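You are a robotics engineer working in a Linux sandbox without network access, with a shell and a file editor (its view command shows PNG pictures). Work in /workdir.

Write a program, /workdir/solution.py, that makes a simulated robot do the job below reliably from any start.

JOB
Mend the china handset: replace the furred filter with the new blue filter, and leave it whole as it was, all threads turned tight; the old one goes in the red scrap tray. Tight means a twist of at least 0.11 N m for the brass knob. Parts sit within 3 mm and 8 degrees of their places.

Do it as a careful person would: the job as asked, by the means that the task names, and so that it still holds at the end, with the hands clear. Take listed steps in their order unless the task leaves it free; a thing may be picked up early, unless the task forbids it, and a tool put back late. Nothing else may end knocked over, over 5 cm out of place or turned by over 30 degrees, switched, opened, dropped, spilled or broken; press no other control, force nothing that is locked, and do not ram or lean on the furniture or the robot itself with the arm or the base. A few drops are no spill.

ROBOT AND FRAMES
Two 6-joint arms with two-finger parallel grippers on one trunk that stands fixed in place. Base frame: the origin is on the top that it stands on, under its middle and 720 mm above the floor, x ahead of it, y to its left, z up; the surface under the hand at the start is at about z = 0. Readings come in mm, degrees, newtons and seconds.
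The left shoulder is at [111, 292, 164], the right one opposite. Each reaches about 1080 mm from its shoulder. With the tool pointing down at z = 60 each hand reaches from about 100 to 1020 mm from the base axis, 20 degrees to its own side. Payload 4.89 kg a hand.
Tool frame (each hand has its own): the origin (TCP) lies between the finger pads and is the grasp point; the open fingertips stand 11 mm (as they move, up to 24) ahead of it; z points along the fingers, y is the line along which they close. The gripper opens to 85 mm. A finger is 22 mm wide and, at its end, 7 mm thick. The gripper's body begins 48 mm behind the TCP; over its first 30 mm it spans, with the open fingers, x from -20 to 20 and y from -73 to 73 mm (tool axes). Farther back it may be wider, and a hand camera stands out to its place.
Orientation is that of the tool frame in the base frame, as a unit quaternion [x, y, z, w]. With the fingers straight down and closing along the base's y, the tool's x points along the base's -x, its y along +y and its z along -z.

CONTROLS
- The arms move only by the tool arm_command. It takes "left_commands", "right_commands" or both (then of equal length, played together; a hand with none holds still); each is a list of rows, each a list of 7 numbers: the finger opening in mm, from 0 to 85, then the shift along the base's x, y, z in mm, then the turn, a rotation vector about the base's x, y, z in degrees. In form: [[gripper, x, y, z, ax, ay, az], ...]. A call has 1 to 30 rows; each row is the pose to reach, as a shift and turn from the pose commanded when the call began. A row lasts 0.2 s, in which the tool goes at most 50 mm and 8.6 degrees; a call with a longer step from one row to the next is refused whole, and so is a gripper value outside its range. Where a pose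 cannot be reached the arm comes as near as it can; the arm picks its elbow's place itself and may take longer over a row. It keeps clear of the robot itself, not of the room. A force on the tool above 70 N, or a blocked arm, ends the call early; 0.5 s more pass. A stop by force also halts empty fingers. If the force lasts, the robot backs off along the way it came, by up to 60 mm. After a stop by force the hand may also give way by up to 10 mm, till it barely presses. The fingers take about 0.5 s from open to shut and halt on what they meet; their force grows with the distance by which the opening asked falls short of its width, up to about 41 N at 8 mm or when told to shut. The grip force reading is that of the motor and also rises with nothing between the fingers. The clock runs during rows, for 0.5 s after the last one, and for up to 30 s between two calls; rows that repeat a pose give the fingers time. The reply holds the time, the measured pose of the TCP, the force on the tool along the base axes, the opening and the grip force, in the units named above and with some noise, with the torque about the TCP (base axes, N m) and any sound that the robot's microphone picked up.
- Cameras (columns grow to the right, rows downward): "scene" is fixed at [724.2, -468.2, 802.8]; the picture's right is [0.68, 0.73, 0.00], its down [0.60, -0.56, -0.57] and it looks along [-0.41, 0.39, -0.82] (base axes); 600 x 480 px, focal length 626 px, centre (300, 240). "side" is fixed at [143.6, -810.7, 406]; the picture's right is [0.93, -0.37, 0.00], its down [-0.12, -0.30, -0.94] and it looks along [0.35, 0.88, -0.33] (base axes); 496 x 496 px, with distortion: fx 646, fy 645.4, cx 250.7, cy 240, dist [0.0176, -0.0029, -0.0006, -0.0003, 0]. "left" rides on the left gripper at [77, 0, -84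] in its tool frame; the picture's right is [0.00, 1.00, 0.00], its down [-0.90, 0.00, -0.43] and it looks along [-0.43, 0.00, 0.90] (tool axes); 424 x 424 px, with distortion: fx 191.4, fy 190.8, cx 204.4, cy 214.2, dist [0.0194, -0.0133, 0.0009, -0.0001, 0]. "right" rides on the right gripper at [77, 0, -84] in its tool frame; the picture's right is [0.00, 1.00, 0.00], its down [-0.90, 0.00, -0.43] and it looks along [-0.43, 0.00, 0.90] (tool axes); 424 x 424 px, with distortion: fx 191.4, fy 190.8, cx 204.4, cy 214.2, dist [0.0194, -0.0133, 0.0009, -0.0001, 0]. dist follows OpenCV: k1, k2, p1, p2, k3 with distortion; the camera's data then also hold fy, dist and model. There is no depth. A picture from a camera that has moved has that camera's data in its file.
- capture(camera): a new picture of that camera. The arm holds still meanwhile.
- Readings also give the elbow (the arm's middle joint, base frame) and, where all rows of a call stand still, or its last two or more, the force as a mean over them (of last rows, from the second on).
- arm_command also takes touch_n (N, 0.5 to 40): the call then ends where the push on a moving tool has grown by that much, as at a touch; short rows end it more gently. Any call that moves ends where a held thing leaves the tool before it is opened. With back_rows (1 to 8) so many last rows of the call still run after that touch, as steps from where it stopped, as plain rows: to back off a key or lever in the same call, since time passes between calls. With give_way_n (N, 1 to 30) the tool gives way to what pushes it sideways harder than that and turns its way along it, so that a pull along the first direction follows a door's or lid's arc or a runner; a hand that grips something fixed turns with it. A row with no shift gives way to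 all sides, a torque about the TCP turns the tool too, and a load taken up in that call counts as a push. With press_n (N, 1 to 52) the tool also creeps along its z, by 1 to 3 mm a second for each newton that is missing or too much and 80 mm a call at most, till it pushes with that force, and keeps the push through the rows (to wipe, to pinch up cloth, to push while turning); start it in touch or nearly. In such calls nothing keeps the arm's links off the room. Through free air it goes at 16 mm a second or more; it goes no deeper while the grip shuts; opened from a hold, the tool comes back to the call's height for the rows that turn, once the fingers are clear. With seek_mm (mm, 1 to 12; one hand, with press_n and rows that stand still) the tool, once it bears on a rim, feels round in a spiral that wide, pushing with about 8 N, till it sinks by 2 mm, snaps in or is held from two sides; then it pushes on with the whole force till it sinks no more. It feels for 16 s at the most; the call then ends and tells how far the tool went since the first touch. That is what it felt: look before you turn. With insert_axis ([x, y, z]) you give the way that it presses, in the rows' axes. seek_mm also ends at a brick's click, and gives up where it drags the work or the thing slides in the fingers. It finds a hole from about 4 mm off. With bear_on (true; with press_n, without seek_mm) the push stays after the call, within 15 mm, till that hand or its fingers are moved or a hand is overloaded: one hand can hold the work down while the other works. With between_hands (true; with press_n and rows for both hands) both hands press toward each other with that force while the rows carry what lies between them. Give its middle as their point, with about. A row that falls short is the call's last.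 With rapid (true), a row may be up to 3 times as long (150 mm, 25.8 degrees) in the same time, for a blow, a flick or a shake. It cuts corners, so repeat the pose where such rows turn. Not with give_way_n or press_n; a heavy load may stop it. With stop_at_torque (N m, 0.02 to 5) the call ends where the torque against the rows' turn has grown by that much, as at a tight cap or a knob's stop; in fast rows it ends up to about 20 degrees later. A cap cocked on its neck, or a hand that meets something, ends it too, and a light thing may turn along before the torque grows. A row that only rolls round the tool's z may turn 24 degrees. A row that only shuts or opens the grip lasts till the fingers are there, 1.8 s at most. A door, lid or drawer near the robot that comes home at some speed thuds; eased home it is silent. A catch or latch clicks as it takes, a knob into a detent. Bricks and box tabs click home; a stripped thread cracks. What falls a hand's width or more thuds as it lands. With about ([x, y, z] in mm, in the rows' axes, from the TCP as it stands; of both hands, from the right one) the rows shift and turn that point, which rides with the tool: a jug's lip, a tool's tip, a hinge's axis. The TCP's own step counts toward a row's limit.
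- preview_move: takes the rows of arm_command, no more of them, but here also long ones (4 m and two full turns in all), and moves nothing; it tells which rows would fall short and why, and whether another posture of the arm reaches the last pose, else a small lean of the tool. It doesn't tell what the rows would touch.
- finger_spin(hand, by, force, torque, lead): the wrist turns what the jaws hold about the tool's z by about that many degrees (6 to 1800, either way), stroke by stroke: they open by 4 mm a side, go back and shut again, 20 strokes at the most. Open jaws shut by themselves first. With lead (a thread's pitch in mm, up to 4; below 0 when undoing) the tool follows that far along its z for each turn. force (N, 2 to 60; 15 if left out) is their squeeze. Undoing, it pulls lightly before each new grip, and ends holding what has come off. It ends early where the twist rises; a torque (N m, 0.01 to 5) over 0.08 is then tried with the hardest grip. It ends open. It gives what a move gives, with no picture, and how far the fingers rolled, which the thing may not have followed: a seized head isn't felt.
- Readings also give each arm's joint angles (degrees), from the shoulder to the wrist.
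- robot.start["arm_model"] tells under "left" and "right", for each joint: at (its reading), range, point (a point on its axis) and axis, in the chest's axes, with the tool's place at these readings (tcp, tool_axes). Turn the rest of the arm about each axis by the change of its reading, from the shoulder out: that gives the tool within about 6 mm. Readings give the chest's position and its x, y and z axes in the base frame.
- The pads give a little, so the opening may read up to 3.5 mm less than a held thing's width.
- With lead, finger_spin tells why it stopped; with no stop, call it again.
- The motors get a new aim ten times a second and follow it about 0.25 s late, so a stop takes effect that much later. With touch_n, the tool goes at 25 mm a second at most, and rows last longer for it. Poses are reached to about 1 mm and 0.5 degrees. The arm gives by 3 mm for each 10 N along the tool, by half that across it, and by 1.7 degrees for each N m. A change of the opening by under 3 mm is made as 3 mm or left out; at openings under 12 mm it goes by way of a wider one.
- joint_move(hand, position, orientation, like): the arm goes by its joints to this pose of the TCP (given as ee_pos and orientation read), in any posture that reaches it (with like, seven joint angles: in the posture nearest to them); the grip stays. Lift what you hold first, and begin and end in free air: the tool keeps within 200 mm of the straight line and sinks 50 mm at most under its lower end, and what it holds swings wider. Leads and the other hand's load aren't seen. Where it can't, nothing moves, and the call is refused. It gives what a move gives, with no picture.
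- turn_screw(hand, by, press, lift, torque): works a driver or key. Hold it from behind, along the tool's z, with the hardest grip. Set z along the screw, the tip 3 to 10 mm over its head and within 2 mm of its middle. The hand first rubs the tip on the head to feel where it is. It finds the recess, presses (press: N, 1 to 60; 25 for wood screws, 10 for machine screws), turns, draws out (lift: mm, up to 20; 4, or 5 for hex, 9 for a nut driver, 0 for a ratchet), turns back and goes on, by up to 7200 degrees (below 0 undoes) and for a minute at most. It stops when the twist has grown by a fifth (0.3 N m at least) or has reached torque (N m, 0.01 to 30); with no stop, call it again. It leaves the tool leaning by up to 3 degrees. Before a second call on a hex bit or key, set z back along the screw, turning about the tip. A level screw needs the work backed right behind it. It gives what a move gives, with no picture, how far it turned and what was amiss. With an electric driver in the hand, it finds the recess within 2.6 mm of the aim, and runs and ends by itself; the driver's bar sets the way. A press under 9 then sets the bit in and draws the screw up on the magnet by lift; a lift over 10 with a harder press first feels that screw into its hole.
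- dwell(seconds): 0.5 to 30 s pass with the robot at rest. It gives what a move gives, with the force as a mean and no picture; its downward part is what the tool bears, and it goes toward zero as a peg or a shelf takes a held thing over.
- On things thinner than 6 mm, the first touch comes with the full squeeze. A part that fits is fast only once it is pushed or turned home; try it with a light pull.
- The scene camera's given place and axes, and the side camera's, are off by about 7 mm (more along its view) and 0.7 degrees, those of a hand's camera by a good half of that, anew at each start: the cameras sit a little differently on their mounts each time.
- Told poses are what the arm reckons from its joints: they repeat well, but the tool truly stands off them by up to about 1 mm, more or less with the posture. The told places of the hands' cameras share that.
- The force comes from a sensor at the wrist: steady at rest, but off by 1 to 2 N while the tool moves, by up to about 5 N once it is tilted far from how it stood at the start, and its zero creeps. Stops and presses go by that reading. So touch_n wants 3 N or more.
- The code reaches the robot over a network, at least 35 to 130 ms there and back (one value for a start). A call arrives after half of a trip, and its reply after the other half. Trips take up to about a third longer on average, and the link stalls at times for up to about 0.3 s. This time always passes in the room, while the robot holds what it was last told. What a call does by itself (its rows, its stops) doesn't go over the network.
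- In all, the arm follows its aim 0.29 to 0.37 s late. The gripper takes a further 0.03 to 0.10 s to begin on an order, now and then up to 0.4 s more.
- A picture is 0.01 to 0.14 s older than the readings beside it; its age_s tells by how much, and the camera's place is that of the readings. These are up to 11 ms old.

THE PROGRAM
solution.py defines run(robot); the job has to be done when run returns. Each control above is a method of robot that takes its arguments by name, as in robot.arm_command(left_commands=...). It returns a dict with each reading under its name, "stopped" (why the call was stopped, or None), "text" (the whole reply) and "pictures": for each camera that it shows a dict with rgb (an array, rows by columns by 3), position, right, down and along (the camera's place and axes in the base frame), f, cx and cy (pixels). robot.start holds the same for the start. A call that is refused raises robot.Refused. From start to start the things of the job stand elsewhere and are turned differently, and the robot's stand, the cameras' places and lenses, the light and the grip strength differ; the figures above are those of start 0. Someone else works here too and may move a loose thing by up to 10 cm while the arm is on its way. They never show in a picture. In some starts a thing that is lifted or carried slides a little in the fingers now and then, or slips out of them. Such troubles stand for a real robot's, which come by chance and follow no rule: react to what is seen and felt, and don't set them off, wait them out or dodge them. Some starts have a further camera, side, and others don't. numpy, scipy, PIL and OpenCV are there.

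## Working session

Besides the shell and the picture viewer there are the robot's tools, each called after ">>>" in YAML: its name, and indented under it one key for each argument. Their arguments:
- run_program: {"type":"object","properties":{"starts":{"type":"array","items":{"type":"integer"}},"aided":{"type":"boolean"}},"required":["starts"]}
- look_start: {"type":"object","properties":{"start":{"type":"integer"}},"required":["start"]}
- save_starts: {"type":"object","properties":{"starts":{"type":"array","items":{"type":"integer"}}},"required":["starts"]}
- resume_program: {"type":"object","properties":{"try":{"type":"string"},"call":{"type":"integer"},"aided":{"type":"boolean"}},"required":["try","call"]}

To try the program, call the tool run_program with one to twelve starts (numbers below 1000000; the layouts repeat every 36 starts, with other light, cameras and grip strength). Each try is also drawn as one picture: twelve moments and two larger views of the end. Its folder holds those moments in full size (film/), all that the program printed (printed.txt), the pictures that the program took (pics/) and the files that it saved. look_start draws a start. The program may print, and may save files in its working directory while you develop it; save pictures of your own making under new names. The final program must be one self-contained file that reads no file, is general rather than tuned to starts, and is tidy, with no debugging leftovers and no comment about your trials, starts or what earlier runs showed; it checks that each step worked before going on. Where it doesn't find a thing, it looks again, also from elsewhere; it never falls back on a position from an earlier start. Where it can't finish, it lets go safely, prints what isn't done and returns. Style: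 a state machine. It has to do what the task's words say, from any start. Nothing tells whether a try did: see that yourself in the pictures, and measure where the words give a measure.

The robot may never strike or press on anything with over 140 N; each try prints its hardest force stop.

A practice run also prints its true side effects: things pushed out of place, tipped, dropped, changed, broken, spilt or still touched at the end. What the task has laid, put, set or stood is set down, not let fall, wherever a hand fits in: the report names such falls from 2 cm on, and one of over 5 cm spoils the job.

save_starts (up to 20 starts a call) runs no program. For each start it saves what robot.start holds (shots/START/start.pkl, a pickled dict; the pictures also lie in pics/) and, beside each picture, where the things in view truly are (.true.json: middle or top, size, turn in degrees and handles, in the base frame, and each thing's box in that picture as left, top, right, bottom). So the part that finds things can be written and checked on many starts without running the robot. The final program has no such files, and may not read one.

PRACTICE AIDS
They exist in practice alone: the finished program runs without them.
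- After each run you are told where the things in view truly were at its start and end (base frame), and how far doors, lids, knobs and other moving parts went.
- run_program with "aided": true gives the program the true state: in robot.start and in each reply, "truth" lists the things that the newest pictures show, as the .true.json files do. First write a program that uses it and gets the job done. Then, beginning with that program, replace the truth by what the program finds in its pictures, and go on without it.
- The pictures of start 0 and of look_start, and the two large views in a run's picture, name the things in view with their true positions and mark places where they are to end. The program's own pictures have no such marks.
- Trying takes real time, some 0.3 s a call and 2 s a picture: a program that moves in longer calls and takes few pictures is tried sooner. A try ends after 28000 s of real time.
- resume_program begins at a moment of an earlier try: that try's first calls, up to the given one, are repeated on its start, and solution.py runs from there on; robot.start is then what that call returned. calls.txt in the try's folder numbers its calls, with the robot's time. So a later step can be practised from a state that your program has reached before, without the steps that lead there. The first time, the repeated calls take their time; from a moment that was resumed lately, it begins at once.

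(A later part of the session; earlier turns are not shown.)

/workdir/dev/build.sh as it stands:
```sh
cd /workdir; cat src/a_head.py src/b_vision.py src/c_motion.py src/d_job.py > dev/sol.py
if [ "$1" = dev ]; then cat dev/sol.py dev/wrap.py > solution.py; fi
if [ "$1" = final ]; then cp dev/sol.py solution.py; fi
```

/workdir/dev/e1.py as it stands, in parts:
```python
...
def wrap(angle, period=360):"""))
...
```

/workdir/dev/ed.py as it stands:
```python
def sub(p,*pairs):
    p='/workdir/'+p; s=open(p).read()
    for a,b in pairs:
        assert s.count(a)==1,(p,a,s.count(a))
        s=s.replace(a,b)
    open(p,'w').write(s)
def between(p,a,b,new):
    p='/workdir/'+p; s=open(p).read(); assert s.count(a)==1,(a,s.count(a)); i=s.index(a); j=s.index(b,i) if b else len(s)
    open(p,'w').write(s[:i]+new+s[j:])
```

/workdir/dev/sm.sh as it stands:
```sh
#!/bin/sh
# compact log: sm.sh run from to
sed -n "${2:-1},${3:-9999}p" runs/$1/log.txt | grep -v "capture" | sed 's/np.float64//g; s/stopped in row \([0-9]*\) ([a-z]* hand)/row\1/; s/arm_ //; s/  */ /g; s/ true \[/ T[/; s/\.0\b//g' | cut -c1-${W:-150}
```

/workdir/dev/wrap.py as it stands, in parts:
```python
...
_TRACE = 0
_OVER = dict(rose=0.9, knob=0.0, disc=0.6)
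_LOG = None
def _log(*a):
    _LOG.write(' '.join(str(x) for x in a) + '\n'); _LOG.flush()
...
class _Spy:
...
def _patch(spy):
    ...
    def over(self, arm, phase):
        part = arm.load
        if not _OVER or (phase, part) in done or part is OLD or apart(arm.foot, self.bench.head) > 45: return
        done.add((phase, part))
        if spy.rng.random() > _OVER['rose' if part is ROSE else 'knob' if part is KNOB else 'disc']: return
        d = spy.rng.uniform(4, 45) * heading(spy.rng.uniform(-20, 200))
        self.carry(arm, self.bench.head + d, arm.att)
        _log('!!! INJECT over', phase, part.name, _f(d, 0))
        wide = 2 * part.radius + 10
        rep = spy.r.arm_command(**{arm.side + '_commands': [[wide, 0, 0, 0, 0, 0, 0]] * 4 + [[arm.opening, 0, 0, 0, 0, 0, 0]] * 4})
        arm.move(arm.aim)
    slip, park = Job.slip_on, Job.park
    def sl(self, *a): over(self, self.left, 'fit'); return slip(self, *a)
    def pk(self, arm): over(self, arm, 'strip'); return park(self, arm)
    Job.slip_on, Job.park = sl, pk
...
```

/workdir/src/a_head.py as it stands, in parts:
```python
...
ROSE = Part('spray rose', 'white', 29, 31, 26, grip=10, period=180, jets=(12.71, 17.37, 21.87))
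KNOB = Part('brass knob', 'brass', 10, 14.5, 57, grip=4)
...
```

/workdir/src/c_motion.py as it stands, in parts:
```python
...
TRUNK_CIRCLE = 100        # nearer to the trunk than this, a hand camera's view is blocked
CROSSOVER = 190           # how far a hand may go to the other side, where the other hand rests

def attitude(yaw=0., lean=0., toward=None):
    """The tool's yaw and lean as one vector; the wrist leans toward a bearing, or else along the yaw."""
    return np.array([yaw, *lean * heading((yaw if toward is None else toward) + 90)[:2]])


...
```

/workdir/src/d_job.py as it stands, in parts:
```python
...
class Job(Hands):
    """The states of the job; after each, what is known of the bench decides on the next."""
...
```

>>> run_program:
  starts: [360,361,362,363,364,365]
  aided: true

```text
start 360: the program ran to its end; ended at 1212 s after 505 calls; force stops 0; side effects: none; picture: runs/027_start360/film.png
truly, at the start (base frame, mm): china handset body middle [298.0, 70.0, 33.0], turned -90.0 degrees; blue filter middle [288.0, 397.0, 9.0], turned 180.0 degrees; spray rose middle [298.0, 142.0, 42.0], turned -90.0 degrees; brass knob middle [298.0, 142.0, 64.0], turned -90.0 degrees; scrap top [305.0, -176.0, 4.0], turned -110.0 degrees; bathroom cleaner spray middle [661.0, 350.0, 374.0], turned -180.0 degrees; bathroom cleaner trigger middle [693.0, 350.0, 437.0], turned to -0.0 degrees (shut 0.0, open 22.0); glass cleaner spray middle [661.0, 480.0, 374.0], turned -180.0 degrees; glass cleaner trigger middle [693.0, 480.0, 437.0], turned to -0.0 degrees (shut 0.0, open 22.0); cleaning sponge middle [650.0, 230.0, 277.0]; handset leaflet middle [622.0, -180.0, 133.0], turned -90.0 degrees; tile sponge middle [650.0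, 110.0, 277.0]; red scrap tray middle [305.0, -176.0, 8.0], turned -110.0 degrees
truly, at the end (base frame, mm): china handset body middle [298.0, 70.0, 33.0], turned -90.0 degrees; blue filter middle [298.0, 141.0, 31.0], turned -180.0 degrees; green swirl disc middle [298.0, 141.0, 40.0], turned -90.0 degrees; black nozzle disc middle [298.0, 141.0, 49.0], turned 92.0 degrees; spray rose middle [300.0, 242.0, 16.0], turned 83.0 degrees; brass knob middle [220.0, 172.0, 7.0], turned -43.0 degrees; furred filter middle [305.0, -176.0, 9.0], turned -90.0 degrees; scrap top [305.0, -176.0, 4.0], turned -110.0 degrees; white spares tray middle [303.0, 352.0, 8.0], turned -95.0 degrees; red scrap tray middle [305.0, -176.0, 8.0], turned -110.0 degrees; cleaning sponge middle [650.0, 230.0, 277.0]; handset leaflet middle [622.0, -180.0, 133.0], turned -90.0 degrees; bathroom cleaner spray middle [661.0, 350.0, 374.0], turned -180.0 degrees; glass cleaner spray middle [661.0, 480.0, 374.0], turned -180.0 degrees; tile sponge middle [650.0, 110.0, 277.0]
truly, parts that move: bathroom cleaner trigger turns from 0 (shut) to 22 (open) degrees: -0 at the start, -0 to -0 on the way, -0 at the end; glass cleaner trigger turns from 0 (shut) to 22 (open) degrees: -0 at the start, -0 to -0 on the way, -0 at the end
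strip: the spray rose has slipped out of the fingers
fit: the green swirl disc has slipped out of the fingers
fit: the black nozzle disc has slipped out of the fingers
fit: the spray rose has slipped out of the fingers
fit: the spray rose has slipped out of the fingers
recover: the spray rose was not found
recover: the spray rose was not found
recover: the spray rose was not found
recover: the spray rose was not found
Not done: fitting the spray rose, fitting the brass knob, tightening the knob, the last check
calls 502 time 1211.5

start 361: the program ran to its end; ended at 913 s after 378 calls; force stops 0; side effects: none; picture: runs/027_start361/film.png
truly, at the start (base frame, mm): china handset body middle [298.0, -30.0, 33.0], turned -90.0 degrees; blue filter middle [345.0, 311.0, 9.0], turned 169.0 degrees; spray rose middle [298.0, 42.0, 42.0], turned -90.0 degrees; brass knob middle [298.0, 42.0, 64.0], turned -90.0 degrees; scrap top [332.0, -274.0, 4.0], turned -94.0 degrees; bathroom cleaner spray middle [661.0, 250.0, 374.0], turned -180.0 degrees; cleaning sponge middle [650.0, 130.0, 277.0]; glass cleaner spray middle [661.0, 380.0, 374.0], turned -180.0 degrees; tile sponge middle [650.0, 10.0, 277.0]; handset leaflet middle [602.0, -348.0, 133.0], turned -88.0 degrees; red scrap tray middle [332.0, -274.0, 8.0], turned -94.0 degrees; white spares tray middle [355.0, 273.0, 8.0], turned -99.0 degrees
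truly, at the end (base frame, mm): china handset body middle [298.0, -30.0, 33.0], turned -90.0 degrees; blue filter middle [346.0, 312.0, 9.0], turned 169.0 degrees; green swirl disc middle [297.0, 42.0, 40.0], turned -90.0 degrees; black nozzle disc middle [297.0, 41.0, 49.0], turned -93.0 degrees; spray rose middle [324.0, 177.0, 16.0], turned 51.0 degrees; brass knob middle [217.0, 72.0, 7.0], turned -89.0 degrees; furred filter middle [297.0, 42.0, 31.0], turned -90.0 degrees; scrap top [332.0, -274.0, 4.0], turned -94.0 degrees; white spares tray middle [355.0, 274.0, 8.0], turned -99.0 degrees; red scrap tray middle [332.0, -274.0, 8.0], turned -94.0 degrees; handset leaflet middle [602.0, -348.0, 133.0], turned -88.0 degrees; cleaning sponge middle [650.0, 130.0, 277.0]; bathroom cleaner spray middle [661.0, 250.0, 374.0], turned -180.0 degrees; tile sponge middle [650.0, 10.0, 277.0]; glass cleaner spray middle [661.0, 380.0, 374.0], turned -180.0 degrees
strip: the spray rose has slipped out of the fingers
recover: the spray rose was not found
recover: the spray rose was not found
recover: the left hand did not get through: out of reach
recover: the spray rose was not found
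recover: the left hand did not get through: out of reach
recover: the spray rose was not found
Not done: scrapping the furred filter, fitting the blue filter, fitting the spray rose, fitting the brass knob, tightening the knob, the last check
calls 377 time 913.1

start 362: the program ran to its end; ended at 1038 s after 356 calls; force stops 0; side effects: none; picture: runs/027_start362/film.png
truly, at the start (base frame, mm): china handset body middle [248.0, -80.0, 33.0], turned -90.0 degrees; blue filter middle [234.0, 224.0, 9.0], turned 36.0 degrees; spray rose middle [248.0, -8.0, 42.0], turned -90.0 degrees; brass knob middle [248.0, -8.0, 64.0], turned -90.0 degrees; scrap top [236.0, -361.0, 4.0], turned -81.0 degrees; cleaning sponge middle [600.0, 80.0, 277.0]; tile sponge middle [600.0, -40.0, 277.0]; bathroom cleaner spray middle [611.0, 200.0, 374.0], turned -180.0 degrees; bathroom cleaner trigger middle [643.0, 200.0, 437.0], turned to -0.0 degrees (shut 0.0, open 22.0); handset leaflet middle [527.0, -405.0, 133.0], turned -79.0 degrees; glass cleaner spray middle [611.0, 330.0, 374.0], turned -180.0 degrees; glass cleaner trigger middle [643.0, 330.0, 437.0], turned to -0.0 degrees (shut 0.0, open 22.0); red scrap tray middle [236.0, -361.0, 8.0], turned -81.0 degrees
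truly, at the end (base frame, mm): china handset body middle [247.0, -80.0, 33.0], turned -89.0 degrees; blue filter middle [234.0, 224.0, 9.0], turned 36.0 degrees; green swirl disc middle [246.0, -8.0, 40.0], turned -90.0 degrees; black nozzle disc middle [246.0, -8.0, 49.0], turned -90.0 degrees; spray rose middle [341.0, 103.0, 23.0], turned 3.0 degrees; brass knob middle [217.0, 72.0, 7.0], turned -91.0 degrees; furred filter middle [246.0, -8.0, 31.0], turned -89.0 degrees; scrap top [236.0, -361.0, 4.0], turned -81.0 degrees; white spares tray middle [250.0, 183.0, 8.0], turned -83.0 degrees; handset leaflet middle [527.0, -405.0, 133.0], turned -79.0 degrees; red scrap tray middle [236.0, -361.0, 8.0], turned -81.0 degrees; cleaning sponge middle [600.0, 80.0, 277.0]; tile sponge middle [600.0, -40.0, 277.0]; bathroom cleaner spray middle [611.0, 200.0, 374.0], turned -180.0 degrees; glass cleaner spray middle [611.0, 330.0, 374.0], turned -180.0 degrees
truly, parts that move: bathroom cleaner trigger turns from 0 (shut) to 22 (open) degrees: -0 at the start, -0 to -0 on the way, -0 at the end; glass cleaner trigger turns from 0 (shut) to 22 (open) degrees: -0 at the start, -0 to -0 on the way, -0 at the end
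strip: the spray rose has slipped out of the fingers
recover: the spray rose was not found
recover: the spray rose was not found
recover: the spray rose was not found
recover: the spray rose was not found
recover: the spray rose was not found
recover: the spray rose was not found
Not done: scrapping the furred filter, fitting the blue filter, fitting the spray rose, fitting the brass knob, tightening the knob, the last check
calls 355 time 1037.5

start 363: the program ran to its end; ended at 996 s after 355 calls; force stops 0; side effects: none; picture: runs/027_start363/film.png
truly, at the start (base frame, mm): china handset body middle [248.0, -80.0, 33.0], turned -90.0 degrees; blue filter middle [195.0, 229.0, 5.0], turned -123.0 degrees; spray rose middle [248.0, -8.0, 42.0], turned -90.0 degrees; brass knob middle [248.0, -8.0, 64.0], turned -90.0 degrees; scrap top [268.0, -396.0, 4.0], turned -53.0 degrees; tile sponge middle [600.0, -40.0, 277.0]; cleaning sponge middle [600.0, 80.0, 277.0]; bathroom cleaner spray middle [611.0, 200.0, 374.0], turned -180.0 degrees; handset leaflet middle [528.0, -367.0, 133.0], turned -100.0 degrees; glass cleaner spray middle [611.0, 330.0, 374.0], turned -180.0 degrees; red scrap tray middle [268.0, -396.0, 8.0], turned -53.0 degrees
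truly, at the end (base frame, mm): china handset body middle [249.0, -80.0, 33.0], turned -89.0 degrees; blue filter middle [195.0, 229.0, 5.0], turned -123.0 degrees; green swirl disc middle [248.0, -8.0, 40.0], turned -89.0 degrees; black nozzle disc middle [247.0, -8.0, 49.0], turned -89.0 degrees; spray rose middle [291.0, 93.0, 16.0], turned 48.0 degrees; brass knob middle [219.0, 72.0, 7.0], turned -85.0 degrees; furred filter middle [248.0, -8.0, 31.0], turned -89.0 degrees; scrap top [268.0, -396.0, 4.0], turned -53.0 degrees; white spares tray middle [308.0, 196.0, 8.0], turned -92.0 degrees; handset leaflet middle [528.0, -367.0, 133.0], turned -100.0 degrees; red scrap tray middle [268.0, -396.0, 8.0], turned -53.0 degrees; cleaning sponge middle [600.0, 80.0, 277.0]; tile sponge middle [600.0, -40.0, 277.0]; glass cleaner spray middle [611.0, 330.0, 374.0], turned -180.0 degrees
strip: the spray rose has slipped out of the fingers
recover: the spray rose was not found
recover: the spray rose was not found
recover: the spray rose was not found
recover: the spray rose was not found
recover: the spray rose was not found
recover: the spray rose was not found
Not done: scrapping the furred filter, fitting the blue filter, fitting the spray rose, fitting the brass knob, tightening the knob, the last check
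calls 354 time 995.5

start 364: the program ran to its end; ended at 1259 s after 505 calls; force stops 0; side effects: none; picture: runs/027_start364/film.png
truly, at the start (base frame, mm): china handset body middle [198.0, -130.0, 33.0], turned -90.0 degrees; blue filter middle [146.0, 157.0, 5.0], turned 165.0 degrees; spray rose middle [198.0, -58.0, 42.0], turned -90.0 degrees; brass knob middle [198.0, -58.0, 64.0], turned -90.0 degrees; scrap top [248.0, -433.0, 4.0], turned -97.0 degrees; tile sponge middle [550.0, -90.0, 277.0]; cleaning sponge middle [550.0, 30.0, 277.0]; bathroom cleaner spray middle [561.0, 150.0, 374.0], turned -180.0 degrees; handset leaflet middle [485.0, -403.0, 133.0], turned -88.0 degrees; glass cleaner spray middle [561.0, 280.0, 374.0], turned -180.0 degrees; white spares tray middle [255.0, 135.0, 8.0], turned -90.0 degrees; red scrap tray middle [248.0, -433.0, 8.0], turned -97.0 degrees
truly, at the end (base frame, mm): 
strip: the spray rose has slipped out of the fingers
fit: the blue filter has slipped out of the fingers
fit: the black nozzle disc has slipped out of the fingers
fit: the spray rose has slipped out of the fingers
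recover: the spray rose was not found
recover: the left hand did not get through: out of reach
recover: the spray rose was not found
recover: the spray rose was not found
recover: the spray rose was not found
Not done: fitting the spray rose, fitting the brass knob, tightening the knob, the last check
calls 501 time 1259.3

start 365: the program ran to its end; ended at 1037 s after 380 calls; force stops 0; side effects: none; picture: runs/027_start365/film.png
truly, at the start (base frame, mm): china handset body middle [298.0, -30.0, 33.0], turned -90.0 degrees; blue filter middle [308.0, 228.0, 9.0], turned 55.0 degrees; spray rose middle [298.0, 42.0, 42.0], turned -90.0 degrees; brass knob middle [298.0, 42.0, 64.0], turned -90.0 degrees; scrap top [335.0, -312.0, 4.0], turned -103.0 degrees; cleaning sponge middle [650.0, 130.0, 277.0]; bathroom cleaner spray middle [661.0, 250.0, 374.0], turned -180.0 degrees; tile sponge middle [650.0, 10.0, 277.0]; bathroom cleaner trigger middle [693.0, 250.0, 437.0], turned to -0.0 degrees (shut 0.0, open 22.0); glass cleaner spray middle [661.0, 380.0, 374.0], turned -180.0 degrees; handset leaflet middle [578.0, -342.0, 133.0], turned -99.0 degrees; white spares tray middle [341.0, 231.0, 8.0], turned -101.0 degrees; red scrap tray middle [335.0, -312.0, 8.0], turned -103.0 degrees
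truly, at the end (base frame, mm): china handset body middle [299.0, -29.0, 33.0], turned -90.0 degrees; blue filter middle [309.0, 232.0, 9.0], turned 55.0 degrees; green swirl disc middle [299.0, 42.0, 40.0], turned -90.0 degrees; black nozzle disc middle [299.0, 42.0, 49.0], turned -90.0 degrees; spray rose middle [313.0, 126.0, 16.0], turned 72.0 degrees; brass knob middle [218.0, 72.0, 7.0], turned -91.0 degrees; furred filter middle [299.0, 43.0, 31.0], turned -90.0 degrees; scrap top [335.0, -312.0, 4.0], turned -103.0 degrees; white spares tray middle [342.0, 236.0, 8.0], turned -101.0 degrees; red scrap tray middle [335.0, -312.0, 8.0], turned -103.0 degrees; handset leaflet middle [578.0, -342.0, 133.0], turned -99.0 degrees; cleaning sponge middle [650.0, 130.0, 277.0]; bathroom cleaner spray middle [661.0, 250.0, 374.0], turned -180.0 degrees; glass cleaner spray middle [661.0, 380.0, 374.0], turned -180.0 degrees; tile sponge middle [650.0, 10.0, 277.0]
truly, parts that move: bathroom cleaner trigger turns from 0 (shut) to 22 (open) degrees: -0 at the start, -0 to -0 on the way, -0 at the end
strip: the spray rose has slipped out of the fingers
recover: the spray rose was not found
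recover: the spray rose was not found
recover: the spray rose was not found
recover: the spray rose was not found
recover: the spray rose was not found
recover: the spray rose was not found
Not done: scrapping the furred filter, fitting the blue filter, fitting the spray rose, fitting the brass knob, tightening the knob, the last check
calls 379 time 1037.1
```

```bash
cd /workdir; sh dev/build.sh final; cp dev/final_a.py solution.py; cat > dev/ov.sh <<'E'
for r in "$@"; do echo "== $r"; awk '/INJECT over/{print; n=0; next} /aslant/{ if ($0 !~ /None/ || n==0) print; n++} /= lay_flat/{print} /TROUBLE/{ if ($0 !~ /not found/) print}' runs/$r/log.txt | sed 's/!!! //; s/  */ /g; s/\.[0-9]\b//g; s/spray //; s/ has slipped out of the fingers/ slipped/' | uniq | cut -c1-120 | head -${N:-16}; done
E
sh dev/ov.sh $(ls runs | grep ^027_)
```

```text
== 027_start360
TROUBLE the rose slipped
INJECT over fit green swirl disc [12 29 0]
TROUBLE the green swirl disc slipped
 aslant green swirl disc [308 171 74] -> None 
 aslant green swirl disc [308 171 74] -> [385 239 4] s0.96 tilt 1 to -13 
 = lay_flat False
INJECT over fit black nozzle disc [-1 7 0]
TROUBLE the black nozzle disc slipped
 aslant black nozzle disc [296 149 74] -> None true [257 245 5] tilt 180
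 = lay_flat False
TROUBLE the rose slipped
 aslant rose [376 171 57] -> [375 202 15] s0.97 tilt 0 to 78 true [376 203 16] tilt 0
 = lay_flat False
INJECT over fit rose [4 9 0]
TROUBLE the rose slipped
 aslant rose [301 150 73] -> None true [300 242 16] tilt 180
== 027_start361
INJECT over strip rose [5 10 0]
TROUBLE the rose slipped
 aslant rose [302 52 73] -> None true [324 177 16] tilt 180
 = lay_flat False
TROUBLE the left hand did not get through: out of reach
 = lay_flat False
TROUBLE the left hand did not get through: out of reach
 = lay_flat False
== 027_start362
INJECT over strip rose [17 23 0]
TROUBLE the rose slipped
 aslant rose [262 15 73] -> None true [341 103 23] tilt 163
 = lay_flat False
== 027_start363
INJECT over strip rose [14 21 0]
TROUBLE the rose slipped
 aslant rose [262 13 73] -> None true [291 93 16] tilt 180
 = lay_flat False
== 027_start364
INJECT over strip rose [-4 5 0]
TROUBLE the rose slipped
 aslant rose [194 -52 74] -> [191 -49 54] s0.92 tilt 35 to 134 true [190 -50 55] tilt 35
 = lay_flat True
INJECT over fit blue filter [-23 36 0]
TROUBLE the blue filter slipped
 aslant blue filter [174 -21 74] -> [164 -1 3] s0.98 tilt 1 to 63 
 = lay_flat False
INJECT over fit black nozzle disc [11 5 0]
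TROUBLE the black nozzle disc slipped
 aslant black nozzle disc [209 -53 74] -> None true [260 -120 5] tilt 0
 = lay_flat False
INJECT over fit rose [-31 6 0]
TROUBLE the rose slipped
 aslant rose [167 -51 74] -> None 
 = lay_flat False
== 027_start365
INJECT over strip rose [5 15 0]
TROUBLE the rose slipped
 aslant rose [303 58 74] -> None true [313 126 16] tilt 180
 = lay_flat False
```

```bash
cd /workdir; for r in 361 364; do n=$(grep -n "out of reach" runs/027_start$r/log.txt | head -1 | cut -d: -f1); W=170 dev/sm.sh 027_start$r $((n-7)) $((n+1)); echo; done; n=$(grep -n "= lay_flat True" runs/027_start364/log.txt | head -1 | cut -d: -f1); W=150 dev/sm.sh 027_start364 $((n-19)) $((n+1))
```

```text
 #224 t627 l 14r [85 -104 -457 215 0 0 0] -> [282.1 -147 320] w 85.3 g 0 F [0 -0 1] Tz -0.01 
 #226 t631 l 14r [85 102 438 -215 0 0 0] -> [384.4 291.1 104.8] w 84.8 g 0.1 F [0 -1 1] Tz 0 
 measure spray rose [384.4 309.1 35] -> None T[324 177 16] yaw 51 tilt 180
 measure spray rose [379.9 283.6 35] -> None T[324 177 16] yaw 51 tilt 180
 #228 t636 l 15r [85 -207 -481 0 0 0 0] -> [180.8 -180.4 105.2] w 85.3 g 0 F [-0 -0 1] Tz 0 
!!! TROUBLE the left hand did not get through: out of reach
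* recover

 measure spray rose [211.1 177.5 35] -> None 
 #359 t882 l 12r [85 -37 -367 215 0 0 0] -> [177.1 -190.1 319.9] w 85.1 g 0 F [0 1 -0] Tz -0.03 
 #361 t886 l 12r [85 37 349 -215 0 0 0] -> [214.3 159 105.2] w 85.1 g 0.1 F [-0 -0 0] Tz -0.01 
 measure spray rose [211.1 175.5 35] -> None 
 #363 t889 l 10r [85 -37 -349 -0 0 0 0] -> [178.1 -176.9 105] w 85.1 g 0.2 F [1 0 0] Tz -0.02 
!!! TROUBLE the left hand did not get through: out of reach
* recover

 aslant spray rose [194 -52.3 74] -> [191.5 -49.8 54.9] s0.92 tilt 35 to 134 T[190 -50 55] tilt 35
 #87 t346 l 8r [85 -2 2 0 0 0 -46] -> [191.4 -49.9 114.9] w 85.1 g 0 F [0 0 -0] Tz -0.01 
* grasp left spray rose [191.5 -49.8 70.4] Grip(yaw=-45.81896477726133, lean=0, offset=0, gap=6.5)
 #88 t349 l 7r [71 0 0 -46 0 0 0] {'touch_n': 6} -> [191.4 -50.1 69.2] w 70.8 g 0 F [1 0 0] Tz -0.02 
 #89 t351 l 3r [46 0 0 0 0 0 0] -> [191.5 -50.2 69.3] w 57.5 g 40.9 F [1 0 1] Tz -0.02 
 #90 t353 l 5r [46 -6 6 12 0 0 0] -> [185.6 -43.4 81.4] w 57.5 g 40.7 F [1 0 -1] Tz -0.02 
* park left
* lower left [308 -77.5 0] [0 0 0]
 #91 t354 l 5r [46 0 0 36 0 0 0] -> [185.7 -43.7 117.7] w 57.5 g 40.9 F [0 -0 -2] Tz -0.01 
 #92 t357 l 9r [46 123 -34 -13 0 0 46] -> [308.6 -77.7 104.2] w 57.5 g 40.5 F [-0 0 -1] Tz -0.02 
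 #93 t360 l 12r [46 -0 -0 -53 0 0 0] {'touch_n': 6} -> [308.7 -78.1 52] w 57.5 g 40.9 F [1 -0 -1] Tz -0.02 
 #94 t362 l 7r [46 -0 0 -14 0 0 0] {'touch_n': 4} -> [308.7 -78 43.4] w 57.5 g 41.1 F [-0 0 1] Tz -0.02 STOP row6: the force on the tool changed 
 = lower True
 #95 t363 l 3r [71 0 0 0 0 0 0] -> [308.7 -78 43.4] w 71.5 g 0.1 F [0 -0 0] Tz 0 
 #96 t364 l 3r [71 0 0 62 0 0 0] -> [308 -77.2 105] w 71.5 g 0.2 F [0 -0 -1] Tz -0.03 
 #97 t366 l 2r [85 -0 -0 0 0 -0 0] -> [307.9 -77.3 105] w 85.1 g 0.1 F [1 -0 -1] Tz -0.02 
 measure spray rose [332.2 -85.4 31] -> [333.1 -86.2 31] s0.92 tilt 0.3 spin 121.3 T[332 -86 16] yaw -59 tilt 0
 = lay_flat True
 #99 t368 l 4r [85 -110 20 0 0 0 0] -> [197.6 -57.5 105] w 85.1 g 0 F [0 -0 -0] Tz -0.03 
```

```bash
cd /workdir/dev; cat > e2.py <<'E'
from ed import *
sub('src/c_motion.py',("CROSSOVER = 190 ","CROSSOVER = 165 "))
sub('dev/wrap.py',
("_OVER = dict(rose=0.9, knob=0.0, disc=0.6)","_OVER = dict(rose=0.5, knob=0.0, disc=0.5)\n_SPINS = 1"),
("d = spy.rng.uniform(4, 45) *","d = (spy.rng.uniform(3, 6.5) if part is ROSE else spy.rng.uniform(13, 22) if part is KNOB else spy.rng.uniform(4, 30)) *"),
("""        if spy.rng.random() > _OVER['rose' if part is ROSE else 'knob' if part is KNOB else 'disc']: return
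""","""        if spy.rng.random() > (0.7 * (phase == 'fit') if part is KNOB else _OVER['rose' if part is ROSE else 'disc']): return
"""),
("""    def sl(self, *a): over(self, self.left, 'fit'); return slip(self, *a)
""","""    def sl(self, stud, att):
        over(self, self.left, 'fit')
        part = self.left.load
        if _SPINS and part in self.bench.spins and ('spin', part) not in done and spy.rng.random() < 0.3:
            done.add(('spin', part)); att = att + attitude(9); _log('!!! INJECT over spin', part.name)
        return slip(self, stud, att)
    tight = Job.tighten
    def tighten(self):
        tight(self)
        if _SPINS and 'late' not in done and spy.rng.random() < 0.5:
            done.add('late'); self.bench.spins[ROSE] += 8; _log('!!! INJECT over late spin')
    Job.tighten = tighten
"""))
E
python3 e2.py; cd ..; sh dev/build.sh dev; python3 -c "import solution"
```

```text
(no output)
```

>>> run_program:
  starts: [366,367,368,369,370,371]
  aided: true

```text
start 366: the program ran to its end; ended at 438 s after 151 calls; force stops 0; side effects: none; picture: runs/028_start366/film.png
truly, at the start (base frame, mm): china handset body middle [298.0, -30.0, 33.0], turned -90.0 degrees; blue filter middle [330.0, 230.0, 9.0], turned -147.0 degrees; spray rose middle [298.0, 42.0, 42.0], turned -90.0 degrees; brass knob middle [298.0, 42.0, 64.0], turned -90.0 degrees; scrap top [324.0, -268.0, 4.0], turned -89.0 degrees; cleaning sponge middle [650.0, 130.0, 277.0]; bathroom cleaner spray middle [661.0, 250.0, 374.0], turned -180.0 degrees; tile sponge middle [650.0, 10.0, 277.0]; bathroom cleaner trigger middle [693.0, 250.0, 437.0], turned to -0.0 degrees (shut 0.0, open 22.0); glass cleaner spray middle [661.0, 380.0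, 374.0], turned -180.0 degrees; handset leaflet middle [608.0, -329.0, 133.0], turned -89.0 degrees; white spares tray middle [320.0, 262.0, 8.0], turned -84.0 degrees; red scrap tray middle [324.0, -268.0, 8.0], turned -89.0 degrees
truly, at the end (base frame, mm): china handset body middle [298.0, -29.0, 33.0], turned -89.0 degrees; blue filter middle [330.0, 230.0, 9.0], turned -147.0 degrees; green swirl disc middle [298.0, 43.0, 40.0], turned -89.0 degrees; black nozzle disc middle [224.0, 47.0, 13.0], turned -160.0 degrees; spray rose middle [378.0, 72.0, 16.0], turned -89.0 degrees; brass knob middle [218.0, 72.0, 7.0], turned -92.0 degrees; furred filter middle [297.0, 42.0, 31.0], turned -89.0 degrees; scrap top [324.0, -268.0, 4.0], turned -89.0 degrees; white spares tray middle [320.0, 262.0, 8.0], turned -84.0 degrees; red scrap tray middle [324.0, -268.0, 8.0], turned -89.0 degrees; handset leaflet middle [608.0, -329.0, 133.0], turned -89.0 degrees
truly, parts that move: bathroom cleaner trigger turns from 0 (shut) to 22 (open) degrees: -0 at the start, -0 to -0 on the way, -0 at the end
strip: the black nozzle disc has slipped out of the fingers
recover: the fingers have missed the black nozzle disc
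recover: the fingers have missed the black nozzle disc
recover: the fingers have missed the black nozzle disc
recover: the fingers have missed the black nozzle disc
recover: the fingers have missed the black nozzle disc
recover: the fingers have missed the black nozzle disc
Not done: scrapping the furred filter, fitting the blue filter, fitting the black nozzle disc, fitting the spray rose, fitting the brass knob, tightening the knob, the last check
calls 150 time 437.5

start 367: the program ran to its end; ended at 495 s after 296 calls; force stops 0; side effects: none; picture: runs/028_start367/film.png
truly, at the start (base frame, mm): china handset body middle [198.0, -130.0, 33.0], turned -90.0 degrees; blue filter middle [199.0, 194.0, 9.0], turned -114.0 degrees; spray rose middle [198.0, -58.0, 42.0], turned -90.0 degrees; brass knob middle [198.0, -58.0, 64.0], turned -90.0 degrees; scrap top [209.0, -424.0, 4.0], turned -111.0 degrees; cleaning sponge middle [550.0, 30.0, 277.0]; tile sponge middle [550.0, -90.0, 277.0]; bathroom cleaner spray middle [561.0, 150.0, 374.0], turned -180.0 degrees; glass cleaner spray middle [561.0, 280.0, 374.0], turned -180.0 degrees; handset leaflet middle [484.0, -413.0, 133.0], turned -84.0 degrees; red scrap tray middle [209.0, -424.0, 8.0], turned -111.0 degrees
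truly, at the end (base frame, mm): china handset body middle [198.0, -130.0, 33.0], turned -90.0 degrees; blue filter middle [95.0, -29.0, 5.0], turned 168.0 degrees; green swirl disc middle [318.0, 1.0, 5.0], turned -89.0 degrees; black nozzle disc middle [307.0, -78.0, 5.0], turned -89.0 degrees; spray rose middle [248.0, 22.0, 16.0], turned -89.0 degrees; brass knob middle [278.0, -29.0, 7.0], turned -89.0 degrees; furred filter middle [230.0, -423.0, 9.0], turned -91.0 degrees; scrap top [209.0, -424.0, 4.0], turned -111.0 degrees; white spares tray middle [199.0, 194.0, 8.0], turned -114.0 degrees; handset leaflet middle [484.0, -413.0, 133.0], turned -84.0 degrees; tile sponge middle [550.0, -90.0, 277.0]; red scrap tray middle [209.0, -424.0, 8.0], turned -111.0 degrees; cleaning sponge middle [550.0, 30.0, 277.0]
fit: the blue filter has slipped out of the fingers
recover: the blue filter has slipped out of the fingers
fit: the blue filter is out of reach
fit: the blue filter is out of reach
fit: the blue filter is out of reach
fit: the blue filter is out of reach
fit: the blue filter is out of reach
Not done: fitting the blue filter, fitting the green swirl disc, fitting the black nozzle disc, fitting the spray rose, fitting the brass knob, tightening the knob, the last check
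calls 294 time 493.4

start 368: the program ran to its end; ended at 924 s after 328 calls; force stops 0; side effects: none; picture: runs/028_start368/film.png
truly, at the start (base frame, mm): china handset body middle [298.0, -30.0, 33.0], turned -90.0 degrees; blue filter middle [289.0, 289.0, 9.0], turned 10.0 degrees; spray rose middle [298.0, 42.0, 42.0], turned -90.0 degrees; brass knob middle [298.0, 42.0, 64.0], turned -90.0 degrees; scrap top [354.0, -312.0, 4.0], turned -105.0 degrees; cleaning sponge middle [650.0, 130.0, 277.0]; tile sponge middle [650.0, 10.0, 277.0]; bathroom cleaner spray middle [661.0, 250.0, 374.0], turned -180.0 degrees; handset leaflet middle [591.0, -305.0, 133.0], turned -96.0 degrees; glass cleaner spray middle [661.0, 380.0, 374.0], turned -180.0 degrees; red scrap tray middle [354.0, -312.0, 8.0], turned -105.0 degrees; white spares tray middle [313.0, 297.0, 8.0], turned -88.0 degrees
truly, at the end (base frame, mm): china handset body middle [298.0, -30.0, 33.0], turned -90.0 degrees; blue filter middle [289.0, 289.0, 9.0], turned 10.0 degrees; green swirl disc middle [333.0, 56.0, 22.0], turned -65.0 degrees; black nozzle disc middle [247.0, 122.0, 5.0], turned 23.0 degrees; spray rose middle [377.0, 72.0, 16.0], turned -90.0 degrees; brass knob middle [217.0, 72.0, 7.0], turned -91.0 degrees; furred filter middle [297.0, 42.0, 31.0], turned -90.0 degrees; scrap top [354.0, -312.0, 4.0], turned -105.0 degrees; white spares tray middle [313.0, 297.0, 8.0], turned -88.0 degrees; red scrap tray middle [354.0, -312.0, 8.0], turned -105.0 degrees; handset leaflet middle [591.0, -305.0, 133.0], turned -96.0 degrees; tile sponge middle [650.0, 10.0, 277.0]; cleaning sponge middle [650.0, 130.0, 277.0]; bathroom cleaner spray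 middle [661.0, 250.0, 374.0], turned -180.0 degrees
strip: the black nozzle disc has slipped out of the fingers
strip: the green swirl disc has slipped out of the fingers
recover: the green swirl disc was not found
recover: the green swirl disc was not found
recover: the green swirl disc was not found
recover: the green swirl disc was not found
recover: the green swirl disc was not found
recover: the green swirl disc was not found
Not done: scrapping the furred filter, fitting the blue filter, fitting the green swirl disc, fitting the black nozzle disc, fitting the spray rose, fitting the brass knob, tightening the knob, the last check
calls 326 time 924.2

start 369: the program ran to its end; ended at 649 s after 259 calls; force stops 0; side effects: none; picture: runs/028_start369/film.png
truly, at the start (base frame, mm): china handset body middle [298.0, -30.0, 33.0], turned -90.0 degrees; blue filter middle [347.0, 266.0, 9.0], turned 8.0 degrees; spray rose middle [298.0, 42.0, 42.0], turned -90.0 degrees; brass knob middle [298.0, 42.0, 64.0], turned -90.0 degrees; scrap top [292.0, -322.0, 4.0], turned -115.0 degrees; bathroom cleaner spray middle [661.0, 250.0, 374.0], turned -180.0 degrees; cleaning sponge middle [650.0, 130.0, 277.0]; bathroom cleaner trigger middle [693.0, 250.0, 437.0], turned to -0.0 degrees (shut 0.0, open 22.0); glass cleaner spray middle [661.0, 380.0, 374.0], turned -180.0 degrees; tile sponge middle [650.0, 10.0, 277.0]; handset leaflet middle [581.0, -309.0, 133.0], turned -100.0 degrees; white spares tray middle [346.0, 222.0, 8.0], turned -82.0 degrees; red scrap tray middle [292.0, -322.0, 8.0], turned -115.0 degrees
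truly, at the end (base frame, mm): china handset body middle [298.0, -29.0, 33.0], turned -90.0 degrees; blue filter middle [324.0, 84.0, 17.0], turned -94.0 degrees; green swirl disc middle [413.0, 10.0, 5.0], turned -146.0 degrees; black nozzle disc middle [248.0, 122.0, 5.0], turned -90.0 degrees; spray rose middle [379.0, 72.0, 16.0], turned -90.0 degrees; brass knob middle [218.0, 71.0, 7.0], turned -91.0 degrees; furred filter middle [306.0, -314.0, 9.0], turned -67.0 degrees; scrap top [292.0, -322.0, 4.0], turned -115.0 degrees; white spares tray middle [346.0, 222.0, 8.0], turned -82.0 degrees; red scrap tray middle [292.0, -322.0, 8.0], turned -115.0 degrees; handset leaflet middle [581.0, -309.0, 133.0], turned -100.0 degrees; cleaning sponge middle [650.0, 130.0, 277.0]; tile sponge middle [650.0, 10.0, 277.0]; bathroom cleaner spray middle [661.0, 250.0, 374.0], turned -180.0 degrees
truly, parts that move: bathroom cleaner trigger turns from 0 (shut) to 22 (open) degrees: -0 at the start, -0 to -0 on the way, -0 at the end
strip: the green swirl disc has slipped out of the fingers
fit: the blue filter has slipped out of the fingers
recover: the fingers have missed the blue filter
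recover: the fingers have missed the blue filter
recover: the fingers have missed the blue filter
recover: the fingers have missed the blue filter
recover: the fingers have missed the blue filter
recover: the fingers have missed the blue filter
Not done: fitting the blue filter, fitting the green swirl disc, fitting the black nozzle disc, fitting the spray rose, fitting the brass knob, tightening the knob, the last check
calls 257 time 649.3

start 370: the program ran to its end; ended at 1664 s after 645 calls; force stops 0; side effects: none; picture: runs/028_start370/film.png
truly, at the start (base frame, mm): china handset body middle [198.0, -130.0, 33.0], turned -90.0 degrees; blue filter middle [191.0, 155.0, 9.0], turned -75.0 degrees; spray rose middle [198.0, -58.0, 42.0], turned -90.0 degrees; brass knob middle [198.0, -58.0, 64.0], turned -90.0 degrees; scrap top [192.0, -369.0, 4.0], turned -84.0 degrees; tile sponge middle [550.0, -90.0, 277.0]; cleaning sponge middle [550.0, 30.0, 277.0]; bathroom cleaner spray middle [561.0, 150.0, 374.0], turned -180.0 degrees; handset leaflet middle [476.0, -419.0, 133.0], turned -83.0 degrees; glass cleaner spray middle [561.0, 280.0, 374.0], turned -180.0 degrees; white spares tray middle [191.0, 172.0, 8.0], turned -83.0 degrees
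truly, at the end (base frame, mm): china handset body middle [197.0, -130.0, 33.0], turned -89.0 degrees; blue filter middle [195.0, -59.0, 31.0], turned 58.0 degrees; green swirl disc middle [196.0, -59.0, 40.0], turned 92.0 degrees; black nozzle disc middle [196.0, -58.0, 49.0], turned -90.0 degrees; spray rose middle [173.0, -5.0, 29.0], turned -152.0 degrees; brass knob middle [228.0, 22.0, 7.0], turned -5.0 degrees; furred filter middle [211.0, -361.0, 9.0], turned -60.0 degrees; scrap top [192.0, -369.0, 4.0], turned -84.0 degrees; white spares tray middle [191.0, 172.0, 8.0], turned -83.0 degrees; handset leaflet middle [476.0, -419.0, 133.0], turned -83.0 degrees; tile sponge middle [550.0, -90.0, 277.0]; red scrap tray middle [192.0, -369.0, 8.0], turned -84.0 degrees; cleaning sponge middle [550.0, 30.0, 277.0]; bathroom cleaner spray middle [561.0, 150.0, 374.0], turned -180.0 degrees
unscrew: the knob has not come off
strip: the black nozzle disc has slipped out of the fingers
strip: the green swirl disc has slipped out of the fingers
fit: the blue filter has slipped out of the fingers
fit: the green swirl disc has slipped out of the fingers
fit: the spray rose has slipped out of the fingers
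recover: the spray rose was not found
recover: the spray rose was not found
recover: the spray rose was not found
recover: the spray rose was not found
recover: the spray rose was not found
recover: the spray rose was not found
Not done: fitting the spray rose, fitting the brass knob, tightening the knob, the last check
calls 640 time 1663.9

start 371: the program ran to its end; ended at 1279 s after 586 calls; force stops 0; side effects: none; picture: runs/028_start371/film.png
truly, at the start (base frame, mm): china handset body middle [248.0, -80.0, 33.0], turned -90.0 degrees; blue filter middle [287.0, 211.0, 9.0], turned 28.0 degrees; spray rose middle [248.0, -8.0, 42.0], turned -90.0 degrees; brass knob middle [248.0, -8.0, 64.0], turned -90.0 degrees; scrap top [305.0, -351.0, 4.0], turned -76.0 degrees; tile sponge middle [600.0, -40.0, 277.0]; cleaning sponge middle [600.0, 80.0, 277.0]; handset leaflet middle [531.0, -398.0, 133.0], turned -81.0 degrees; bathroom cleaner spray middle [611.0, 200.0, 374.0], turned -180.0 degrees; bathroom cleaner trigger middle [643.0, 200.0, 437.0], turned to -0.0 degrees (shut 0.0, open 22.0); glass cleaner spray middle [611.0, 330.0, 374.0], turned -180.0 degrees; red scrap tray middle [305.0, -351.0, 8.0], turned -76.0 degrees; white spares tray middle [300.0, 258.0, 8.0], turned -80.0 degrees
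truly, at the end (base frame, mm): china handset body middle [248.0, -79.0, 33.0], turned -90.0 degrees; blue filter middle [248.0, -8.0, 31.0], turned -47.0 degrees; green swirl disc middle [248.0, -7.0, 40.0], turned -91.0 degrees; black nozzle disc middle [248.0, -7.0, 49.0], turned 90.0 degrees; spray rose middle [142.0, -54.0, 16.0], turned -33.0 degrees; brass knob middle [218.0, 73.0, 7.0], turned -89.0 degrees; furred filter middle [318.0, -348.0, 9.0], turned -74.0 degrees; scrap top [305.0, -351.0, 4.0], turned -76.0 degrees; white spares tray middle [300.0, 258.0, 8.0], turned -80.0 degrees; handset leaflet middle [531.0, -398.0, 133.0], turned -81.0 degrees; red scrap tray middle [305.0, -351.0, 8.0], turned -76.0 degrees; glass cleaner spray middle [611.0, 330.0, 374.0], turned -180.0 degrees; bathroom cleaner spray middle [611.0, 200.0, 374.0], turned -180.0 degrees; cleaning sponge middle [600.0, 80.0, 277.0]; tile sponge middle [600.0, -40.0, 277.0]
truly, parts that move: bathroom cleaner trigger turns from 0 (shut) to 22 (open) degrees: -0 at the start, -0 to -0 on the way, -0 at the end
strip: the black nozzle disc has slipped out of the fingers
strip: the green swirl disc has slipped out of the fingers
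fit: the green swirl disc has slipped out of the fingers
fit: the spray rose has slipped out of the fingers
recover: the spray rose was not found
recover: the spray rose was not found
recover: the spray rose was not found
recover: the spray rose was not found
recover: the spray rose was not found
recover: the spray rose was not found
Not done: fitting the spray rose, fitting the brass knob, tightening the knob, the last check
calls 582 time 1279.2
```

```bash
cd /workdir; cp dev/final_a.py solution.py; N=22 sh dev/ov.sh $(ls runs | grep ^028_) | grep -v "TROUBLE.*slipped\|lay_flat False"
```

```text
== 028_start366
INJECT over strip black nozzle disc [-20 1 0]
 aslant black nozzle disc [277 44 73] -> [224 47 12] s0.97 tilt 21 to -86 true [224 47 13] tilt 158
TROUBLE the fingers have missed the black nozzle disc
 aslant black nozzle disc [277 44 73] -> [224 47 12] s0.97 tilt 22 to -86 true [224 47 13] tilt 158
TROUBLE the fingers have missed the black nozzle disc
 aslant black nozzle disc [277 44 73] -> [224 47 12] s0.97 tilt 21 to -87 true [224 47 13] tilt 158
TROUBLE the fingers have missed the black nozzle disc
 aslant black nozzle disc [277 44 73] -> [224 47 12] s0.97 tilt 22 to -86 true [224 47 13] tilt 158
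TROUBLE the fingers have missed the black nozzle disc
 aslant black nozzle disc [277 44 73] -> [224 47 12] s0.97 tilt 22 to -87 true [224 47 13] tilt 158
TROUBLE the fingers have missed the black nozzle disc
 aslant black nozzle disc [277 44 73] -> [224 47 13] s0.97 tilt 22 to -87 true [224 47 13] tilt 158
TROUBLE the fingers have missed the black nozzle disc
== 028_start367
INJECT over fit blue filter [-24 10 0]
 aslant blue filter [172 -48 74] -> [171 -48 30] s0.99 tilt 0 to -2 true [172 -48 31] tilt 0
INJECT over strip blue filter [-18 3 0]
 aslant blue filter [179 -55 73] -> None true [95 -29 5] tilt 180
TROUBLE the blue filter is out of reach
== 028_start368
INJECT over strip black nozzle disc [-29 -2 0]
 aslant black nozzle disc [268 40 73] -> None true [235 54 14] tilt 24
 aslant black nozzle disc [268 40 73] -> [234 54 13] s0.98 tilt 24 to -29 true [235 54 14] tilt 24
 = lay_flat True
INJECT over strip green swirl disc [12 4 0]
 aslant green swirl disc [309 45 73] -> None true [333 56 22] tilt 90
== 028_start369
INJECT over strip green swirl disc [24 1 0]
 aslant green swirl disc [321 43 73] -> [414 9 2] s0.93 tilt 1 to -147 true [413 10 5] tilt 0
INJECT over fit blue filter [3 5 0]
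 aslant blue filter [300 47 74] -> None true [324 84 17] tilt 139
 aslant blue filter [300 47 74] -> [323 84 14] s0.97 tilt 41 to 57 true [324 84 17] tilt 139
TROUBLE the fingers have missed the blue filter
 aslant blue filter [300 47 74] -> [323 84 13] s0.97 tilt 41 to 57 true [324 84 17] tilt 139
TROUBLE the fingers have missed the blue filter
 aslant blue filter [300 47 74] -> [323 84 14] s0.97 tilt 41 to 57 true [324 84 17] tilt 139
TROUBLE the fingers have missed the blue filter
 aslant blue filter [300 47 74] -> [323 84 14] s0.97 tilt 41 to 57 true [324 84 17] tilt 139
TROUBLE the fingers have missed the blue filter
 aslant blue filter [300 47 74] -> [323 84 14] s0.97 tilt 41 to 57 true [324 84 17] tilt 139
TROUBLE the fingers have missed the blue filter
 aslant blue filter [300 47 74] -> [323 84 14] s0.97 tilt 41 to 57 true [324 84 17] tilt 139
TROUBLE the fingers have missed the blue filter
== 028_start370
TROUBLE the knob has not come off
INJECT over strip black nozzle disc [-1 7 0]
 aslant black nozzle disc [194 -51 73] -> [140 -41 4] s0.98 tilt 1 to -34 true [140 -40 5] tilt 0
INJECT over strip green swirl disc [-7 27 0]
 aslant green swirl disc [188 -31 74] -> None true [167 60 5] tilt 180
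 aslant green swirl disc [188 -31 74] -> [166 59 3] s0.97 tilt 1 to -172 true [167 60 5] tilt 180
INJECT over fit blue filter [2 5 0]
 aslant blue filter [197 -53 73] -> None true [196 17 5] tilt 0
INJECT over fit green swirl disc [-23 -1 0]
 aslant green swirl disc [172 -59 73] -> [136 -50 14] s0.96 tilt 3 to 65 true [137 -50 14] tilt 180
INJECT over spin green swirl disc
INJECT over fit rose [-1 6 0]
 aslant rose [195 -53 74] -> None true [173 -5 29] tilt 90
== 028_start371
INJECT over strip black nozzle disc [16 3 0]
 aslant black nozzle disc [263 -2 73] -> None true [293 102 5] tilt 0
INJECT over strip green swirl disc [-8 0 0]
 aslant green swirl disc [238 -6 73] -> None true [165 27 5] tilt 180
 aslant green swirl disc [238 -6 73] -> [165 28 4] s0.96 tilt 2 to -152 true [165 27 5] tilt 180
INJECT over fit green swirl disc [-7 10 0]
 aslant green swirl disc [240 3 74] -> [193 49 4] s0.96 tilt 3 to -63 true [194 48 5] tilt 180
INJECT over spin black nozzle disc
INJECT over fit rose [-6 -1 0]
 aslant rose [241 -7 74] -> None true [142 -54 16] tilt 180
```

```bash
cd /workdir; for r in 366 369; do n=$(grep -n "have missed" runs/028_start$r/log.txt | head -1 | cut -d: -f1); W=150 dev/sm.sh 028_start$r $((n-5)) $((n-1)); echo; done; n=$(grep -n "not come off" runs/028_start370/log.txt | head -1 | cut -d: -f1); W=260 dev/sm.sh 028_start370 $((n-5)) $((n+24)) | cut -c1-260 | grep -v " r [0-9]*r "; grep -A12 "INJECT over spin" runs/028_start370/log.txt | grep "measure\|^\*" | cut -c1-150;  grep -A14 "INJECT over spin" runs/028_start371/log.txt | grep "measure\|^\*" | cut -c1-150
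```

```text
 #97 t337 l 13r [85 -53 4 -0 0 0 -86] -> [224.5 48 115] w 84.8 g 0 F [0 -1 -0] Tz -0.01 
* grasp left black nozzle disc [224.5 47.7 17.3] Grip(yaw=-85.6425439203313, lean=0, offset=0, gap=6.5)
 #98 t341 l 13r [63 -0 -0 -84 0 0 0] {'touch_n': 6} -> [224.6 47.9 38] w 62.8 g 0.1 F [-1 -1 1] Tz -0.01 STOP row13: the force on the tool changed 
 #99 t342 l 3r [63 0 0 0 0 0 0] -> [224.7 47.8 38] w 62.8 g 0.1 F [-0 -0 1] Tz 0.01 
 #100 t343 l 3r [63 0 0 67 0 0 0] -> [224.8 48.1 104.9] w 62.8 g 0.1 F [-0 -0 -0] Tz -0.03 

 #164 t467 l 5r [85 4 6 0 0 0 29] -> [323.8 84.5 114.9] w 85.1 g 0.1 F [0 -0 -0] Tz -0.02 
* grasp left blue filter [323.7 84.1 18.6] Grip(yaw=56.55686159188022, lean=0, offset=0, gap=6.5)
 #165 t470 l 13r [57 -0 -0 -82 0 0 0] {'touch_n': 6} -> [324.2 84 49.8] w 57.2 g 0.2 F [-0 -0 0] Tz -0.04 STOP row11: the force on the tool changed 
 #166 t472 l 3r [57 0 0 0 0 0 0] -> [324.3 84 49.8] w 57.2 g 0.1 F [-0 -0 0] Tz -0.04 
 #167 t473 l 3r [57 0 0 55 0 0 0] -> [323.6 84.2 104.3] w 57.2 g 0 F [0 -0 -1] Tz -0.04 

 #57 t99 l 3r [8 0 0 0 0 0 0] -> [197.9 -58.5 85.9] w 20 g 44.8 F [-0 2 1] Tz 0 
 #58 t174 fing l {'by': -1800, 'force': 30, 'lead': -1} -> [197.9 -58 88.3] w 29.6 g 0.1 F [-0 -0 0] Tz 0.01 rolled -990
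 #59 t247 fing l {'by': -1800, 'force': 30, 'lead': -1} -> [197.9 -57.4 91] w 29.6 g 0.1 F [-0 -0 0] Tz 0 rolled -900
 #60 t277 fing l {'by': -1800, 'force': 30, 'lead': -1} -> [197.9 -57 96.3] w 20 g 44.5 F [-0 -0 -0] Tz -0.01 STOP it has come off its thread and is still held rolled -360
 #61 t278 l 3r [0 0 0 6 0 0 0] {'touch_n': 8} -> [197.7 -57.1 102.5] w 0 g 36.2 F [0 -0 -0] Tz 0.01 STOP row3: the held thing left the tool; 
!!! TROUBLE the knob has not come off
* recover
 #62 t280 l 3r [13 0 0 0 0 0 0] -> [197.7 -57.1 102.4] w 12.8 g 0 F [1 -0 0] Tz 0.02 
 #63 t281 l 2r [13 0 0 3 0 0 0] -> [197.9 -56.8 104.6] w 12.8 g 0.1 F [0 -0 -0] Tz 0.01 
 #68 t291 l 13r [85 0 -2 0 -0 -0 -90] -> [198.1 -58.4 105.1] w 85.2 g 0.1 F [-0 0 0] Tz 0.01 
 measure spray rose [197.9 -57.3 57] -> [197.5 -58.2 57] s0.94 tilt 0.3 spin 90.5 T[197 -57 42] yaw -90 tilt 0
 #70 t293 l 2r [85 -0 0 -0 0 0 0] -> [198.1 -58.4 105.2] w 85.2 g 0.1 F [-1 0 1] Tz 0 
 measure brass knob [199 -58.2 71.5] -> [201.7 -57.9 71.5] s0.85 tilt 0 spin 0 T[198 -57 70] yaw 2 tilt 0
* unscrew
 #72 t294 l 2r [85 -0 0 -0 0 0 0] -> [197.4 -58.8 105.3] w 85.2 g 0.1 F [-1 0 0] Tz 0.01 
 measure spray rose [197.5 -58.2 57] -> [197.1 -57.9 57] s0.94 tilt 0 spin 90.5 T[197 -57 42] yaw -90 tilt 0
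* steady_handle
 #74 preview short right hand would fall short: row 1, 2 (row 1: the arm would meet the robot's body; short by 19 mm and 7 degrees; another posture of the arm reache
 #75 preview short right hand would fall short: row 2 (row 2: the arm would meet the robot's body; short by 11 mm and 0 degrees; no clear posture reaches the last po
 measure spray rose [197.1 -57.9 57] -> [197.1 -57.9 57] s0.94 tilt 0.1 spin 90.4 T[197 -57 42] yaw -90 tilt 0
* slip_on [195.3 -58.7 0.0] [14.5 -0.0 0.0]
     measure green swirl disc [193.8 -58.7 44.0] -> [195.2 -59.0 44.0] s0.96 tilt 1.2 spin 13.3 true [195.0 -58.0 40.0] yaw 100.0 tilt 180
* strip
     measure green swirl disc [193.8 -58.7 44.0] -> [195.2 -59.0 44.0] s0.96 tilt 1.2 spin 13.3 true [195.0 -58.0 40.0] yaw 100.0 tilt 180
* slip_on [247.0 -6.6 0.0] [77.2 -0.0 0.0]
     measure black nozzle disc [247.0 -5.1 53.0] -> [248.5 -6.0 53.0] s0.95 tilt 0.3 spin 99.8 true [248.0 -7.0 49.0] yaw 100.0 tilt 0
* strip
```

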